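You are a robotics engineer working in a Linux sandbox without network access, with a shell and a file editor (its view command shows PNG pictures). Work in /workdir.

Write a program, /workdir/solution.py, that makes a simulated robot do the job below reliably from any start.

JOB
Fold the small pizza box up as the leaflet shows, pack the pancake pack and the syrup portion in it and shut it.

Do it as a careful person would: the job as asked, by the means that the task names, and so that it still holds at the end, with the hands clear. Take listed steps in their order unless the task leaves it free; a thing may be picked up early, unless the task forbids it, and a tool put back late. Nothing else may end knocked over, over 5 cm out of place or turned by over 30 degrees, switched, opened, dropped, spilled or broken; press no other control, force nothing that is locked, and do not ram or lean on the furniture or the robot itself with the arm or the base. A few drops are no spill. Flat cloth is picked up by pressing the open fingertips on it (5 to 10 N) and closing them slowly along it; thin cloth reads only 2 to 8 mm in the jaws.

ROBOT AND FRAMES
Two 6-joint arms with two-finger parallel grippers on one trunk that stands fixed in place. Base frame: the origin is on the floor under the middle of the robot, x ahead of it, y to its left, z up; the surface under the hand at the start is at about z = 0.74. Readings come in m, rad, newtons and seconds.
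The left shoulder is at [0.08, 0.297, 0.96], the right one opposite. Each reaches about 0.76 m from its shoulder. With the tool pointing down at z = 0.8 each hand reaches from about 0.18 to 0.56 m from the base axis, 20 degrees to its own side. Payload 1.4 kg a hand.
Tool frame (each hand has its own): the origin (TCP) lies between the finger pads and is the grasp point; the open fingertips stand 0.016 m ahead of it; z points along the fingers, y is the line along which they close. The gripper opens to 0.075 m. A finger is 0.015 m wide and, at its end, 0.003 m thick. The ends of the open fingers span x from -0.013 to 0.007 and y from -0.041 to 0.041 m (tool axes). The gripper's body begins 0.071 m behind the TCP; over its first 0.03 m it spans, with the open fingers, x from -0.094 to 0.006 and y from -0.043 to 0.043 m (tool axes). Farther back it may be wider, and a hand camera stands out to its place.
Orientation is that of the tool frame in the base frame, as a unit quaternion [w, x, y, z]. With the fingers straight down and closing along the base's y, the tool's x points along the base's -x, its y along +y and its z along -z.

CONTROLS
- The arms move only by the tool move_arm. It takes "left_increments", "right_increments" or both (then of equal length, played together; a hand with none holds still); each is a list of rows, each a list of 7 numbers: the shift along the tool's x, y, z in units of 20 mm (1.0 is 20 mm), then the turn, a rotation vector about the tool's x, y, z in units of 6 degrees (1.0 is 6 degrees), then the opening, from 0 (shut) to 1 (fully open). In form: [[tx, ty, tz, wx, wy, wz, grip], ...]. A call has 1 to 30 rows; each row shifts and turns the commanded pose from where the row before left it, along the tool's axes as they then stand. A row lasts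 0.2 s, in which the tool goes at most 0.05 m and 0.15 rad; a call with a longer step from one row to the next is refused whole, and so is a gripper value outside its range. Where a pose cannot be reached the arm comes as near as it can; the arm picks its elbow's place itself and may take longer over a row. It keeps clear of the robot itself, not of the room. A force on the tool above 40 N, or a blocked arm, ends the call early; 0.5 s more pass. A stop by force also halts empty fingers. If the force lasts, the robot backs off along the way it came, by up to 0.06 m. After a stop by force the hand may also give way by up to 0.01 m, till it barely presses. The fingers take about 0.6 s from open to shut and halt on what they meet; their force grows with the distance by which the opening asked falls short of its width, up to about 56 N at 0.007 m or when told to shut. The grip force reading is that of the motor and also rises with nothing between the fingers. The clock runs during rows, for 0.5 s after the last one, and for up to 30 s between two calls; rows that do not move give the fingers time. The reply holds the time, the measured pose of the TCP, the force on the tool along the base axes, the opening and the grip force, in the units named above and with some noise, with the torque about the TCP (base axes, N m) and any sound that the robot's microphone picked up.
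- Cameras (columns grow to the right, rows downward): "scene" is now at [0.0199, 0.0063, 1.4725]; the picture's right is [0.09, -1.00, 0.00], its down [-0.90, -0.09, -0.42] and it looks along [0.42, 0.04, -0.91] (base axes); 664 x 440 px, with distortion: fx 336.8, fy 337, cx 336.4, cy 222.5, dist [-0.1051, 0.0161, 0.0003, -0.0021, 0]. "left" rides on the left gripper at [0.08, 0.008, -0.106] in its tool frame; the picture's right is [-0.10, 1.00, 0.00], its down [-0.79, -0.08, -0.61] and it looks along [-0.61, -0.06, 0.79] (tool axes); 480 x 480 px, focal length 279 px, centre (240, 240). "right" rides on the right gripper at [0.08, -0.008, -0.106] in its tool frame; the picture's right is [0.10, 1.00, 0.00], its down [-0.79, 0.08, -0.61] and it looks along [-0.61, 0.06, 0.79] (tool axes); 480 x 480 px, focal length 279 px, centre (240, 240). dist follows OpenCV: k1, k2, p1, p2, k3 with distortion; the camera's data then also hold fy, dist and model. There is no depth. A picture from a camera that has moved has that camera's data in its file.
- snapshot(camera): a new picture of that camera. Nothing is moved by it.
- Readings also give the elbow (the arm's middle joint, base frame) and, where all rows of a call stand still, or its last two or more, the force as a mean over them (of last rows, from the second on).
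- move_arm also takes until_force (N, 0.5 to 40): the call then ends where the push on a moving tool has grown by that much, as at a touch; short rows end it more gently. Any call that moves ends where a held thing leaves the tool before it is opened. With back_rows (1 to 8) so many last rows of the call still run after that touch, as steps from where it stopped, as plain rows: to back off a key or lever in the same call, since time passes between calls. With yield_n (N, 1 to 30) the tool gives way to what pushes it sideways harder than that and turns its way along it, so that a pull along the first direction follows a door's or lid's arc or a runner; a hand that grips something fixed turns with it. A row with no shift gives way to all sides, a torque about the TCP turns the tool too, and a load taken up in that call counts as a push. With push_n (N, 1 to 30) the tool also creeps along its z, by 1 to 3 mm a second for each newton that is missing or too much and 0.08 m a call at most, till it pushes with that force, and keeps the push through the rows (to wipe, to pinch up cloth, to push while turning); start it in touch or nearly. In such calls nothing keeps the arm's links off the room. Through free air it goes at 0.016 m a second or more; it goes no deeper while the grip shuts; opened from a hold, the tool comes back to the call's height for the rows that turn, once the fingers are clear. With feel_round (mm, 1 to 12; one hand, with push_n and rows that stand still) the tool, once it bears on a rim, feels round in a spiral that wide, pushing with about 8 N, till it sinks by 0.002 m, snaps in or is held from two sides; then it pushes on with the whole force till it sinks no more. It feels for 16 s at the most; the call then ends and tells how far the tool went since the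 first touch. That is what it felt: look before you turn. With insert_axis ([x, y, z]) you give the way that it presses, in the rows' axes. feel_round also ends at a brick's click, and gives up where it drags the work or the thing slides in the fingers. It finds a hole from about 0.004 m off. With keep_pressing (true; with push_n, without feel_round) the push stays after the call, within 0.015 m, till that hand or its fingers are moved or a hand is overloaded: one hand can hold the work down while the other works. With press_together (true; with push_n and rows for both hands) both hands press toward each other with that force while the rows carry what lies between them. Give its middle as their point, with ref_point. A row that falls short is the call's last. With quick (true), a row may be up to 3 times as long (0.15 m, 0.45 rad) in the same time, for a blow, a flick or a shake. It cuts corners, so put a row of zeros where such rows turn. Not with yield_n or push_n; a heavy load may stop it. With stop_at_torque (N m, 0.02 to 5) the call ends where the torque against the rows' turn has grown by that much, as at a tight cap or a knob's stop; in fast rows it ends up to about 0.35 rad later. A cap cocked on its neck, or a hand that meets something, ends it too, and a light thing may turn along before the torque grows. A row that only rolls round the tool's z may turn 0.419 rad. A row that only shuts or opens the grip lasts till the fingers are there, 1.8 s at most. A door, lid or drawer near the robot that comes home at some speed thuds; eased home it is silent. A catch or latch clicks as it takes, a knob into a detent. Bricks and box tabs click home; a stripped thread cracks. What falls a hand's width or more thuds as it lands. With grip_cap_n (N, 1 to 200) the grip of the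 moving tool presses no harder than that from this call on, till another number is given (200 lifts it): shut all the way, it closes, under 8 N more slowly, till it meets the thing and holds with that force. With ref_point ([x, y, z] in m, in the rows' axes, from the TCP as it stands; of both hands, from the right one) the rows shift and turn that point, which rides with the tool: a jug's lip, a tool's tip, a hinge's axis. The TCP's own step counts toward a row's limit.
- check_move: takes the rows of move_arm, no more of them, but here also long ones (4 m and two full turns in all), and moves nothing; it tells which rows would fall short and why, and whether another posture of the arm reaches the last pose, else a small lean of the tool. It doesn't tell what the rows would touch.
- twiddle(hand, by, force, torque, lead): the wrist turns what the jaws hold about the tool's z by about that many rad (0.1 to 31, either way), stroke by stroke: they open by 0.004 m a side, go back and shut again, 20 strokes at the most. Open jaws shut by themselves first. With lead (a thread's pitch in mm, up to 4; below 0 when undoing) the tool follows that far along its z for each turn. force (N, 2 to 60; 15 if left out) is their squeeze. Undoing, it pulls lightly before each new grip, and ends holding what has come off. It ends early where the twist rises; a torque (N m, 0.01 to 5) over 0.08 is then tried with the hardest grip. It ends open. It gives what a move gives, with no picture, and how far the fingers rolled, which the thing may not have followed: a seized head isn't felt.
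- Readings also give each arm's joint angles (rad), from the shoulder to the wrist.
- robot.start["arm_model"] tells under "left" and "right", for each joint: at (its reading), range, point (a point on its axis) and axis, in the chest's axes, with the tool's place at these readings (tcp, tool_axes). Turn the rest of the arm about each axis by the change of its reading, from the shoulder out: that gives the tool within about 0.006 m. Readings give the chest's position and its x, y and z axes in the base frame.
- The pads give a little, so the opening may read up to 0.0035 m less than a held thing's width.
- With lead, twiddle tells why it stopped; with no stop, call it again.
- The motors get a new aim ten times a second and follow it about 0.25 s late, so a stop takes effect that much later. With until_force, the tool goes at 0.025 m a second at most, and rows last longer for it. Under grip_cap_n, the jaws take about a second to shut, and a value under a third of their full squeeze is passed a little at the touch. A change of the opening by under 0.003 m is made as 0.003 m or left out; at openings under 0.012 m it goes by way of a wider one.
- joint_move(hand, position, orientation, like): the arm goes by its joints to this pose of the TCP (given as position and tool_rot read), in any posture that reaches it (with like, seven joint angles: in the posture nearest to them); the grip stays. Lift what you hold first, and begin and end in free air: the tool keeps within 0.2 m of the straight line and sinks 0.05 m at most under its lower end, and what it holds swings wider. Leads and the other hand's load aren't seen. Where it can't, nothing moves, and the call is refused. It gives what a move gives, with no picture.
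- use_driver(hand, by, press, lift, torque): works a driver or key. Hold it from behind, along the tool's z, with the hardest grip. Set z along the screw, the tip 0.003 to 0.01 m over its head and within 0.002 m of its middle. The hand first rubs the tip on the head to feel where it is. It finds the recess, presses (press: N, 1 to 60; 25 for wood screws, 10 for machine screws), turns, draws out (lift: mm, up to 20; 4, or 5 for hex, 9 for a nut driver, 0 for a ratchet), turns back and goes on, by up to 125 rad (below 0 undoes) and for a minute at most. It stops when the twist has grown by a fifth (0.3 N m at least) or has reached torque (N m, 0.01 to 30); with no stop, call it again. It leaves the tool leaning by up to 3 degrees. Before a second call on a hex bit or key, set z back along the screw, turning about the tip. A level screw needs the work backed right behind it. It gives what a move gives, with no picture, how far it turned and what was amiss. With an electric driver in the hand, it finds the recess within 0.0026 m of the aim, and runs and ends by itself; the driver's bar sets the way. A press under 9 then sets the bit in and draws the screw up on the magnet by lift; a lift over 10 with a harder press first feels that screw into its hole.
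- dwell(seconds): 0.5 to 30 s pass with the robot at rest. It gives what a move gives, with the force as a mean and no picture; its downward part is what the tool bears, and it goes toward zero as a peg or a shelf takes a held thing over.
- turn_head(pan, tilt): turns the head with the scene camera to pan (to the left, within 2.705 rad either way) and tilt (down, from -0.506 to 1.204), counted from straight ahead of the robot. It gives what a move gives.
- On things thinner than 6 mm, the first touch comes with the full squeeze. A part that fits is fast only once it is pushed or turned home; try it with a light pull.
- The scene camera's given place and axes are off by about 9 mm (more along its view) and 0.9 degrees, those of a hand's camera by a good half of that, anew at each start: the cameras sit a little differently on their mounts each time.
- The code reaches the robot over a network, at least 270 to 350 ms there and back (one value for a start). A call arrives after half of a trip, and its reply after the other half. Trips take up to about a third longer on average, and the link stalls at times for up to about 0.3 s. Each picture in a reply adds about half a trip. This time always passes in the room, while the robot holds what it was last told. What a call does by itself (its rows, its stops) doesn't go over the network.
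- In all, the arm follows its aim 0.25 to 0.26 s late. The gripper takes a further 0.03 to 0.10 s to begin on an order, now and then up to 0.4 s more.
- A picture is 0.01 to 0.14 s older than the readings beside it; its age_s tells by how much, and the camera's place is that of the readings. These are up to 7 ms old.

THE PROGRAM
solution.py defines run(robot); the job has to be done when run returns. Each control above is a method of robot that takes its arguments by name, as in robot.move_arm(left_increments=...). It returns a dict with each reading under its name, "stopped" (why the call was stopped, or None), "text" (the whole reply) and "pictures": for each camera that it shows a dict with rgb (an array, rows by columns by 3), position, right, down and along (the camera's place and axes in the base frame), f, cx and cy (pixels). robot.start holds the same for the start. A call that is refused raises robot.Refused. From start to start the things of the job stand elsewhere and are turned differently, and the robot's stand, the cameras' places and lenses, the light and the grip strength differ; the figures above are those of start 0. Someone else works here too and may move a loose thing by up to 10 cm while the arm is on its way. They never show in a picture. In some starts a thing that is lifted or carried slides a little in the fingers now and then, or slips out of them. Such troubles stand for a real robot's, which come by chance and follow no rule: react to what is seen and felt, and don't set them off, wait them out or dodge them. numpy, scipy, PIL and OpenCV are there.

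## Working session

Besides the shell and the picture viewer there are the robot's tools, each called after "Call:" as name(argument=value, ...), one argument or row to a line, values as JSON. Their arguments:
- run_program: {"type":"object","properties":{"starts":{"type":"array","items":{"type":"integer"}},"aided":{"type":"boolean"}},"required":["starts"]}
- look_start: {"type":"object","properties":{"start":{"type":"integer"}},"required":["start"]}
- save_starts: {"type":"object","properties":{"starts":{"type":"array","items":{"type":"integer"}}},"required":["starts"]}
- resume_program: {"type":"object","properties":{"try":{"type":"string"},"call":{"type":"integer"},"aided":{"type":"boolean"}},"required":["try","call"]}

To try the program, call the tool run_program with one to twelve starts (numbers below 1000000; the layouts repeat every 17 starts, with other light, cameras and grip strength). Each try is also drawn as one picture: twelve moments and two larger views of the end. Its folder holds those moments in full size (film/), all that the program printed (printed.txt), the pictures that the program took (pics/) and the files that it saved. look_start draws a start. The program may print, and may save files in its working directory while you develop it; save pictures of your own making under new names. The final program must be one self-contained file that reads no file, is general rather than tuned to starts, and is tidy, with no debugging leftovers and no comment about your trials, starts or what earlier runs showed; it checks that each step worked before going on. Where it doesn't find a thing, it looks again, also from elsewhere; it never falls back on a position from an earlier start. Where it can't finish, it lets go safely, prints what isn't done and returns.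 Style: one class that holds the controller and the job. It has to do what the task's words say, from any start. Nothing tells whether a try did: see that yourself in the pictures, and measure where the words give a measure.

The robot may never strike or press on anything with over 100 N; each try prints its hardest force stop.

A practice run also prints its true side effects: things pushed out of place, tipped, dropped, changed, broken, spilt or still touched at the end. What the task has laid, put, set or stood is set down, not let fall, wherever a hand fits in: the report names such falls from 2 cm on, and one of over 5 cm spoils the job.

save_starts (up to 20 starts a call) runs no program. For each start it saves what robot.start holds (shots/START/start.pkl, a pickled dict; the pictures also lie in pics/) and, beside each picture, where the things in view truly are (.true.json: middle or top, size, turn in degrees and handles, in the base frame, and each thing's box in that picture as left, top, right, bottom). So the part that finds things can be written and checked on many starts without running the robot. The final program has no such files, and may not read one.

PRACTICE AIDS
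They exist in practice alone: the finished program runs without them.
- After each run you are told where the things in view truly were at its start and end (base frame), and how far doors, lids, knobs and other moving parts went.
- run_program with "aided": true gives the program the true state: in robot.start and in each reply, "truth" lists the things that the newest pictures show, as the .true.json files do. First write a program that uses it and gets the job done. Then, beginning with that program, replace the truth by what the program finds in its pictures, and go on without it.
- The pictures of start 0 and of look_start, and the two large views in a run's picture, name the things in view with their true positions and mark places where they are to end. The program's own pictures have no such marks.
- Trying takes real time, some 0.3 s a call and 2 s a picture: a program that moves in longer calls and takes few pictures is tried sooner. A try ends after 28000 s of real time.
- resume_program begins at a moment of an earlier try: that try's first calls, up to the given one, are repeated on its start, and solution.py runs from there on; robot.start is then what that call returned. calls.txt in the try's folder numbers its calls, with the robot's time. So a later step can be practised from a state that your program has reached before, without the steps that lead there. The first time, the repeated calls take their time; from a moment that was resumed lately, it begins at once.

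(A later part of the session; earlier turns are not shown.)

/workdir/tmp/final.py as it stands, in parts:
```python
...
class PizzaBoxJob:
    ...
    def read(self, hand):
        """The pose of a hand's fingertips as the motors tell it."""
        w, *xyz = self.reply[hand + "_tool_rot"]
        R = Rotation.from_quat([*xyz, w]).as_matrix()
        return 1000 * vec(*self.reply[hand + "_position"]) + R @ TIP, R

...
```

```bash
cd /workdir; cat d2/[a-g]_*.py > tmp/unwrapped.py; python3 - <<'EOF'
import difflib
a=open('/workdir/tmp/unwrapped.py').read().split('\n'); b=open('/workdir/tmp/final.py').read().split('\n')
for op,i1,i2,j1,j2 in difflib.SequenceMatcher(None,a,b,autojunk=False).get_opcodes():
    if op!='equal' and j2-j1>i2-i1: print('\n'.join(b[j1:j2])); print()
EOF
```

```text
ARM = [(0, 0, 0, 60, 48), (0, 0, 0, 160, 48),
       (0, 4, 0, 278, 61), (1, 32, 0, 54, 45), (1, 101, 0, 53, 48), (1, 182, 0, 67, 57),

GUARD = np.array(ARM + [(3, -51, 0, -143, 33), (3, -25, 0, -88, 51),
                        (3, -81, 55, -86, 9), (3, -81, -55, -86, 9), (3, 76, 0, -140, 20),

HULL = np.array(ARM + [(3, -46, 0, -150, 35), (3, -48, 0, -112, 32), (3, -90, 30, -104, 18),
                       (3, -90, -30, -104, 18), (3, -45, 32, -102, 15),
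                       (3, -45, -32, -102, 15), (3, -5, 32, -100, 13),
                       (3, -5, -32, -100, 13), (3, 88, 0, -131, 25), (3, 40, 0, -142, 12),

    return q + (apply(np.cross(axes, tip[..., None, :] - points), wrench[..., :3])
                + apply(axes, wrench[..., 3:])) / STIFFNESS

    balls += [p + R @ (s[:3] * (1, side, 1)) + R[..., 1] * side * np.asarray(width)[..., None] / 2
              for side in (1, -1) for s in FINGERS]

USUAL_FLAWS = {hand: np.r_[2, -2 * side, -0.8, np.radians([0, -0.5, 0.55, 0, 0, 0]), 0, 0, 0]
               for hand, side in (("left", 1), ("right", -1))}

VIEWPOINTS = (0, 10, 0), (60, 10, 0), (35, 28, -25), (0, 10, -35), (-60, 10,
                                                                    0), (-35, 28,
                                                                         25), (0, 10, 35), (0, -15, 0), (0, 35, 0)

    "IW": ("WT", (0, -144.4), -Y,
           symmetric([(27, -192.4), (28, -195.4), (60, -195.4), (61.5, -192.4), (75.5, -192.4), (78.5, -144.4)])),

    rim = np.concatenate([np.linspace(a, b, 2 + int(np.linalg.norm(b - a) / gap))[:-1]
                          for a, b in zip(corners, np.roll(corners, -1, 0))])

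    values = [cv2.remap(np.float32(image), part, None, cv2.INTER_LINEAR, borderValue=outside)
              for part in np.array_split(flat, 1 + len(flat) // 30000)]

    contrast = np.log(cv2.GaussianBlur(sum(part ** 2 for part in np.gradient(light)), (0, 0), 0.8
                                       if view["name"] == "scene" else 1.8) + 1e-6) / 2

    view.update(light=light, tint=np.where(unknown, np.nan, tint - cast),
                brown=np.where(unknown, 0, brown), hidden=hidden,

FINGER = np.array([(x, y, z) for z, xs, ys in ((1, (-9, 7), (-1.5, 5)), (-85, (-60, 9), (-1.5, 32)))
                   for x in xs for y in ys], float)

SLABS = {name: np.array([p + z * Z for p in np.r_[EDGES[name][0][::4], np.c_[panel[3], np.full(len(panel[3]), 1.5)]]
                         for z in (-1.5, 1.5)])

FRONT_SHAPES = [dict(FW=42, WT=5, IW=24), dict(FW=46, WT=25, IW=45),
                dict(FW=50, WT=42, IW=62, RS=77, LS=77, RF=76, LF=76), LOCKED]
LID_SHAPES = [dict(BW=wall, LID=lid) for wall, lid in ((12, 8), (30, 8), (12, 35), (32, 30), (52, 30), (30, 60),
                                                       (55, 55), (40, 88), (80, 30), (87, 52), (89, 86))]

        (t + EDGES[name][0] @ Q.T, EDGES[name][1] @ Q.T, np.tile(Q[:, 2], (len(EDGES[name][0]), 1)))
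                                                   for name, (t, Q) in placed.items()])]

    covered = pick(paint(view, slabs(box, angle)),
                   pixels[:, None] + across[:, None] * vec(2.5, 4.5)[:, None], 1).max(1) > 0.3

    tint, contrast = pick(view["tint"], pixels[:, None] + line), pick(view["contrast"],
                                                                      project(view, middle)[:, None] + line)

    share = np.maximum(profile - height[:, None] * np.where(covered, 0.8, 0.5)[:, None],
                       0) * (np.abs(offsets - offsets[peak, None]) < 2.1)

    return np.where(covered[:, None], middle,
                    points), across, share @ offsets / (share.sum(1) + 1e-9), known & ~covered, weight

    sigma = [np.r_[[spread.get("box", (0, 0))[0]] * 2,
                   np.radians([spread.get("box", (0, 0))[1]] + [spread.get(c, 0) for c in CREASES])]]

                J[:, 3 + j] = np.cross(points - t - Q @ vec(*point, 1.5),
                                       pull) @ np.cross(Q @ out, Q[:, 2]) * HANGS_ON[found, j]

    local = (box[0] + np.stack([FLAT_EDGE - 9 * FLAT_OUT, FLAT_EDGE + 9 * FLAT_OUT])[:, free_edges(9)] @ box[1].T
             - view["p"]) @ view["R"]
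    turns = expm(np.radians(list(itertools.product(np.arange(-13.5, 14, 1.5),
                                                   np.arange(-13.5, 14, 1.5), np.arange(-9, 10, 3)))))

    _, labels, stats, _ = cv2.connectedComponentsWithStats(np.uint8(patch < (np.percentile(patch, 2)
                                                                             + np.median(patch)) / 2))

        shadows = [(view["p"] - pose[0] + ray * (TABLE - view["p"][2]) / np.minimum(ray[:, 2:], -60))[:, 1::-1] / PITCH
                   for ray in rays]

        score = np.where(allowed, cv2.filter2D(plan, -1, np.float32(shape / shape.sum() - rim / rim.sum()) / 2,
                                               borderType=cv2.BORDER_CONSTANT), -9)

        at = lambda image, points: pick(image, project(view, (poses * (1, 1, 0) + TABLE * Z)[:, None]
                                                       + points @ axes.swapaxes(1, 2)))

         "syrup portion": np.concatenate([turn(Z, np.arange(0, 360, 30)) @ point
                                          for point in (vec(24, 0, 18), vec(20, 0, 0))])}

    return [step(p + 60 * Z, R, width=width), step(p + 12 * Z, speed=25), step(p, speed=5),
            step(F=-6 * Z), step(F=-press * Z)]

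    plant = [step(spot + 45 * Z + 12 * out, flat, width=wide, at=inner * wide),
             step(spot + 10 * Z, at=inner * wide, speed=15),
             step(spot, at=inner * wide, speed=5), step(F=-6 * Z, at=inner * wide * 0.7),
             step(F=-press * Z, at=inner * wide * 0.8),

    held = lambda angle, strain, rows=1: step(crease + 1.5 * Z + radius * hinge(out, angle)[0],
                                              turn(axis, angle - 90) @ R0,

    take = [step(first["p"] - first["R"][:, 2] * (depth + 18), first["R"], width=36),
            dict(first, speed=15), step(width=0, rows=4)]
    fold = [held(a, M=axis * moment * min(1, (a - start) / 30), rows=1)
            for a in between(start, end)] + [step(M=axis * moment, rows=3)]

    top = vec(0, -86.5,
              1.5) + 51 * hinge(-Y, wall)[0] + 6.9 * hinge(-Y, wall
                                                           + np.interp(bend, (0, 64, 140, 180), (0, 16, 16, 55)))[0]

        take = [on_side(name, angle, y, lean, 85, width=50),
                on_side(name, angle, y, lean, speed=15), step(width=0, rows=6)]

    return clamp(81.5 * out + y * Y, out, 51, down(-90 * np.sign(lean), abs(lean)),
                 max(17, angle), 20)[0], [step(rows=2), step(width=60, rows=3), step(by=60 * Z)]

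        return step(x * X + on_front(wall, bend, radius, clear) - corner,
                    R, at=inner * width, width=width, F=push * inward - press * X, **more)

        return touch(89, bend, radius, 0, np.hypot(drop, 44),
                     np.degrees(np.arctan2(drop, 44)), lean, push=push, press=3, rows=rows)

    push += [touch(wall0 + (89 - wall0) * u, bend0 + 12 * u, near, 0, OPEN, 32, 20, push=3 * u, rows=1)
             for u in np.linspace(0, 1, 8)]

    over += [braced(bend, near + 3 * u, 20 - 20 * u, 5 + 4 * u, 3)
             for bend, u in zip(np.linspace(bend0 + 30, 140, 6), np.linspace(0, 1, 6))]

    push = [dict(first, p=first["p"] + vec(32, 0, 55)),
            dict(first, p=first["p"] + 32 * X, speed=15), corner(wall0, 71, 24, F=-2 * X, speed=10)]
    push += [corner(wall0 + (90 - wall0) * u, 71 - 25 * u, 24 + 34 * u, F=3 * u * Y - 2 * X, rows=2)
             for u in np.linspace(0, 1, 7)[1:]]

    over += [astride(x, -88, 50 - 20 * u, 0, 38 - 38 * u, lean + (28 - lean) * u, F=2 * Y - 5 * u * Z, rows=3)
             for u in np.linspace(0, 1, 6)[1:]]

    return [[step(vec(0, 130, 85), down(90, pitch), width=68),
             step(vec(0, 130, 18), speed=15), step(vec(0, 75, 14), F=-2 * Y, speed=10),

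    return step(on_lid(wall, lid, 163.1)[0] + reach * hinge(Y, wall + lid + flap)[0],
                turn(X, wall + lid + flap - 90) @ R0, **more)

    return [on_flap(wall, lid, flap, R0, 67, width=width), on_flap(wall, lid, flap, R0, speed=15),
            step(width=0, rows=4)]

    fold = [on_flap(wall, lid, angle, R0, M=X * min(130, 5 * (angle - start)), rows=1)
            for angle in between(start, end)] + [step(M=130 * X, rows=3)]

    return take_flap(wall, lid, start, R0), fold, [step(width=30, rows=3),
                                                   on_flap(wall - 5, lid, 0.6 * end, R0, 67, speed=20)]

    push = [dict(first, p=first["p"] + vec(0, 30, -15 * s / 145)), first,
            touch(wall + 0.8 * low, lid + 0.2 * low, s, 22, 1),

    take = [step(p + 70 * Z, down(heading, pitch), width=OPEN), step(p + 25 * Z, speed=20),
            step(p, speed=8), step(width=0, rows=10)]
    put = [step(goal + 85 * Z, down(facing, pitch), width=0, rows=1),
           step(goal + 15 * Z, speed=15), step(goal, F=-2 * Z, speed=5), step(F=-3 * Z, rows=2)]
    return take, [step(p + 25 * Z, speed=10),
                  step(p + 85 * Z, speed=25)], put, [step(width=grip + 10, rows=4),
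                                                     step(by=25 * Z, speed=10), step(by=70 * Z)]

    lower = [at(90, 67, out=14, rows=4), at(90, 69, out=22, rolled=0.3, rows=5),
             at(90, 80, out=22, rolled=0.3, speed=8), step(rows=2)]

            *([at(*stop, push=push, squeeze=5, rows=3) for stop in part]
              for push, part in ((1, stops[:4]), (2, stops[4:]))),

    stops = [*np.linspace((wall, lid, 148, np.clip(112 - wall - lid, 45, 88)), (start[0], start[1] - 2, 146, 30), 4),
             (start[0], max(31, start[1]), 140, 20)]

    return [dict(first, p=first["p"] - 30 * on_lid(*start, 0)[2]),
            dict(first, speed=10)], *steer_wing(1, dip, 45, start)

    return step(p - 3 * inward + (gap - width + 2) * up,
                turn(X, roll + lid - 90) @ down(180, pitch), width=width, at=-Y * width / 2,

    return [dict(first, p=first["p"] + 35 * Z),
            dict(first, speed=10)], steer, home, [step(rows=2), step(by=50 * Z, speed=10)]

        return step(p - Y * max(0, p[1] + 91) * (p[2] < 60), Q @ down(180, pitch), width=width,
                    at=Y * width / 2, **more)

    return [[under(lid, -25, 10, OPEN),
             under(lid, 20, 10, OPEN, speed=10), under(lid, 20, 4, span + 4, rows=4), *lift, *ease,

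        off_plate = lambda b: (np.hypot(np.maximum(b[..., 0] - 170, 0), np.maximum(b[..., 2] - 866, 0))
                               - GUARD[:, 4]).min(-1)

                room[hand, "force"] = np.minimum(off_plate(guard(hand, q)),
                                                 8 + 150 * np.minimum(q - LIMITS[0], LIMITS[1] - q).min(-1))

                room[hand, "edge"] = np.where(p[..., 2] < TABLE + 8,
                                              ((b[..., n::len(FINGERS), :] - self.edge[0]) @ self.edge[1]).min(-1), 99)

        return self.things | {name: (self.box[0] + self.box[1] @ p, self.box[1] @ R)
                              for name, (p, R) in self.packed.items()}

                    table[hand].append([*map(float, np.r_[shift / 20, np.degrees(w) / k / 6,
                                                          goals[hand][i][2] / OPEN])])

            self.reply = self.robot.move_arm(grip_cap_n=cap,
                                             **{hand + "_increments": part[i:i + 30] for hand, part in table.items()})

        aims, loss = dict(self.aim), re.search(r"row (\d+) \((\w+) hand\): the held thing left",
                                               self.reply["stopped"] or "")

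                self.reply = self.robot.joint_move(hand=hand, position=((p + shift - R @ TIP) / 1000).tolist(),
                                                   orientation=[w, *xyz],

                    for up, back in ((0, 0), (30, 0), (0, 40), (70, 0), (40, 50), (120, 0),
                                     (0, 100), (80, 80), (180, 0))]
            ways += [[step(by=-back * row[1][:, 2], speed=25), step(by=up * Z, speed=25)]
                     for up, back in ((90, 70), (130, 110))]

            return [way for way in ways
                    if self.clearance(hand, way).min() >= floor and self.margin({hand: way}) >= room] or ways[:1]

                    self.play({hand: sample(self.aim[hand], [step(by=Z * (TABLE + 80 - self.aim[hand][0][2]))], ROOM)},
                              cap)

                solids += [c + (r + (3 if link == 3 else -7)) * BALL
                           for c, (link, *_, r) in zip(hull(hand, p, R, width), HULL)]

            (origin, axes), _, share, _ = align([dict(view)], pose, self.angle,
                                                dict(box=(30, 8), scene=(7, 0.7)), (6, 4, 3, 2, 2))

                      np.tile(np.r_[8, 3, 1.3, np.radians([0.5, 0.15, 0.3, 1.9, 1.7, 2.8]), 1, 1.1, 1.1], 2),
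                      30, 30, 0.1]

        solids = [origin + CUBE * (size + 8) @ axes.T] + [p + SKINS[name] @ R.T
                                                          for name, (p, R) in self.goods().items() if name != but]

            score, pose = match(view, odd, [SKINS[name]], pose, reach, turns
                                if SIZES[name][0] > SIZES[name][1] else [0])

        lookouts = product([self.box[0]] * self.locked + [vec(420, y, TABLE) for y in (380, -380, 150, -150)],
                           VIEWPOINTS[:2], HANDS)

            score, (p, R) = max([(0, ROOM)] + [self.spot(name, view, *place) for view in views for place in places],
                                key=lambda found: found[0])

        fixed = [*LOCKED] * bool(self.locked
                                 or self.tray) + ["RB", "LB"] * ("BW" in self.worked) + ["RW", "LW"] * self.wings_in()
        return [name for name in CREASES
                if name in self.worked and name not in fixed + ["BW"] * self.lid_low() + ["WT"]]

                angle[crease] = max(tried, key=lambda a: evidence(views, box, angle | {crease: a}, crease)
                                    - min(abs(a - expected[crease]) / 4, 7))

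            box, angle, share, _ = align(copies, box, angle, spread | {"box": (4, 1.5)}, (5, 3, 2, 2)
                                         if loose else (9, 5, 3, 2, 2))

                found = match(views[0], np.where(views[0]["clutter"], 0, views[0]["brown"]),
                              slabs(ROOM, angle), self.box, 170, np.arange(-42, 43, 6))[1]

                    box, fitted, share, _ = align([dict(views[0])], box, angle, dict.fromkeys(shape, 8)
                                                  | dict(box=(25, 6), scene=(0.7, 0.07)), (10, 6, 4, 3))

            for (_, angle, box), creases in itertools.product(sorted(starts, key=lambda start: -start[0])[:3],
                                                              (self.bent(), [])):

                room = min(room, self.room({way.hand: columns(mine, 0), self.other(way.hand): columns(busy, 0)})["arms"]
                           + 3)

        rows = sum((self.rows(way.hand, sum(way.make(*option)[:way.held], []))
                    for way, option in zip(work, options) if way.held != 0), [])

                p, wrench = origins[left, None] + turned(p), np.concatenate([turned(wrench[:, :3]),
                                                                             mirror[1] * turned(wrench[:, 3:])], -1)
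                room = self.room({way.hand: (p, axes[left, None] @ R * mirror,
                                             wrench, np.broadcast_to(width, p.shape[:-1]))})

        room = [self.off_leaflet(card), card[..., 0] - np.where(card[..., 2] > 830, 180, 105),
                (card[:, :len(CARD["floor"])] - self.edge[0]) @ self.edge[1] + 10]
        room += [self.off_thing(name, card - height[:, None] * Z) - np.maximum(height - 50, 0) / 3
                 for name in self.things]

        names = [name for name in ("RS", "LS")
                 if self.angle[name] > 55] or [name for name in ("RS", "LS") if self.angle[name] > 15]

                 for name in names for hand, end in ((self.back, 1), (self.front, -1))
                 for y, lean in ((10, 15), (40, 28))]

        near = (aside(origins) < np.maximum((135, 160, 1),
                                            aside(origin)
                                            + 1)).all(1) & (frames[:, 0, 0] < max(-0.68, axes[0, 0] + 0.01)) | (np.abs(grid) < 2).all(1)

            graph = coo_matrix((np.linalg.norm(grid[a] - grid[b], axis=1) * (toll[a] + toll[b]) / 2, (a, b)),
                               (len(grid),) * 2)

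                    best = max(best, (min(room[i], self.room_for(work, hold)[0], 20) - cost[i], i),
                               key=lambda pair: pair[0])

                rows = [(goal + Q @ (p - origin), Q @ R, np.r_[force, 0 * Z], width)
                        for goal, Q in zip(stops[:, :3], turn(Z, stops[:, 3]))]

        return Way(hand, lambda *R: [pin(vec(0, y, 3), turn(X, lean) @ down(*R), press)],
                   [(h, p) for p in (18, 8, 26) for h in headings])

        return Way(hand, lambda crease, R0: prise(crease, out, length, R0, min(20, self.slope(names)),
                                                  self.inset, NIPS[self.nip][1]), spots)

        spots = [(81.5 * out + y * end * Y, down(-90 * end, lean)) for y in (0, 35, -35, 62, -62)
                 for lean in (20, 28, 12)]

        name = max((name for name in ("RS", "LS") if self.angle[name] < 60),
                   key=lambda name: (self.angle[name] > 15, min(12, room(name))))

            return twist(foot, up, end * Y, inward, 38, 25, flip, lean, self.angle[name]
                         if start is None else start, top, 60)

            rise = [step(on_front(wall, bend, reach - 3.4), turn(-X, wall + bend - 90) @ R0,
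                         M=-100 * X, F=hinge(-Y, wall)[1], rows=1)

            return take, rise, [step(on_front(60, 30, reach - 3.4), R0, rows=6),
                                step(width=50, rows=3), step(by=45 * Z)]

        return Way(self.front, make, spots), self.prising(self.front, ("IW", "WT"), -Y, 52,
                                                          spots), self.holding(self.back, 72, 18, 25)

            return [side_grip("LS", self.angle["LS"], 50, lean)[0]
                    + [on_side("LS", 90, 50, lean, F=-3 * Z, rows=3), step(F=-9 * Z, rows=2)]]

            return roll_over(self.angle["FW"], bend,
                             self.angle["RS"]) if bend < 65 else roll_again(self.angle["FW"], lean)

        return Way(self.back, lambda heading, x: [pin(vec(x, y, 55), down(heading, 8, 27), 8), [step(F=-22 * Z)]],
                   product((245, 232, 220), (-55, -40)))

            self.move(self.front,
                      [step(width=40, rows=3), step(by=(66 - self.tip(self.front)[2]) * Z), step(by=vec(0, -25, 25))])

        return Way(self.back, make, spots), self.prising(self.back, ["FL"], Y, 42.3,
                                                         spots), Way(self.front, tuck, product((32, 26, 38)))

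            self.work_lid(Way(self.back, lambda pitch: lift_folded_lid(*self.lid_angles(), down(180, pitch)),
                              product((20, 32, 44))), BW=26, LID=5, FL=35)

        return Way(self.back, lambda end, pitch: bend_flap(*self.lid_angles(), down(180, pitch), end),
                   product((125, 115, 105), (35, 45, 25)))

            return fetch((origin - self.box[0]) @ self.box[1] + 6 * Z,
                         np.degrees(np.arctan2(along[1], along[0])) + swing, goal + 9 * Z, facing, pitch, size[1])

        return Way(way.hand, lambda *option: way.make(*option)[2:],
                   [option for option in way.options if option[1] == 0], 0)

        way = max((self.fetching(name, hand) for hand in HANDS),
                  key=lambda way: self.choose(way)[0] + 5 * (way.hand == self.putting(name).hand))

        return (Way(self.back, lambda dip: far_cradle(*self.lid_angles()[:2], dip, self.ajar),
                    product((39, 49, 29)), 1),

                Way(self.front, lambda pitch: shut(np.clip(self.slope(("BW", "LID")) - 90, 45, 72), pitch),
                    product((15, 25, 5)), 0),

        way = Way(self.front, lambda pitch, roll, heading: [pin(vec(0, -74, 56), down(heading, pitch, roll), 11)],
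                  product((0, -8, 8), (0, 20, -20), (-90, 90)))

            ways = [sample(self.aim[hand], [step(rows=2), step(width=max(40, self.width(hand) + 8), rows=3),
                                            step(by=shift, speed=15)], ROOM)

                if not hand or self.visit(hand, [self.box[0] + self.box[1] @ vec(0, y, 40) for y in (30, -40, 100)],
                                          way):

                ("raising the back wall", lambda: self.slope(("BW", "LID")) > 32
                 and self.angle["BW"] > 28, self.raise_back),


def run(robot):
    PizzaBoxJob(robot).run()
```

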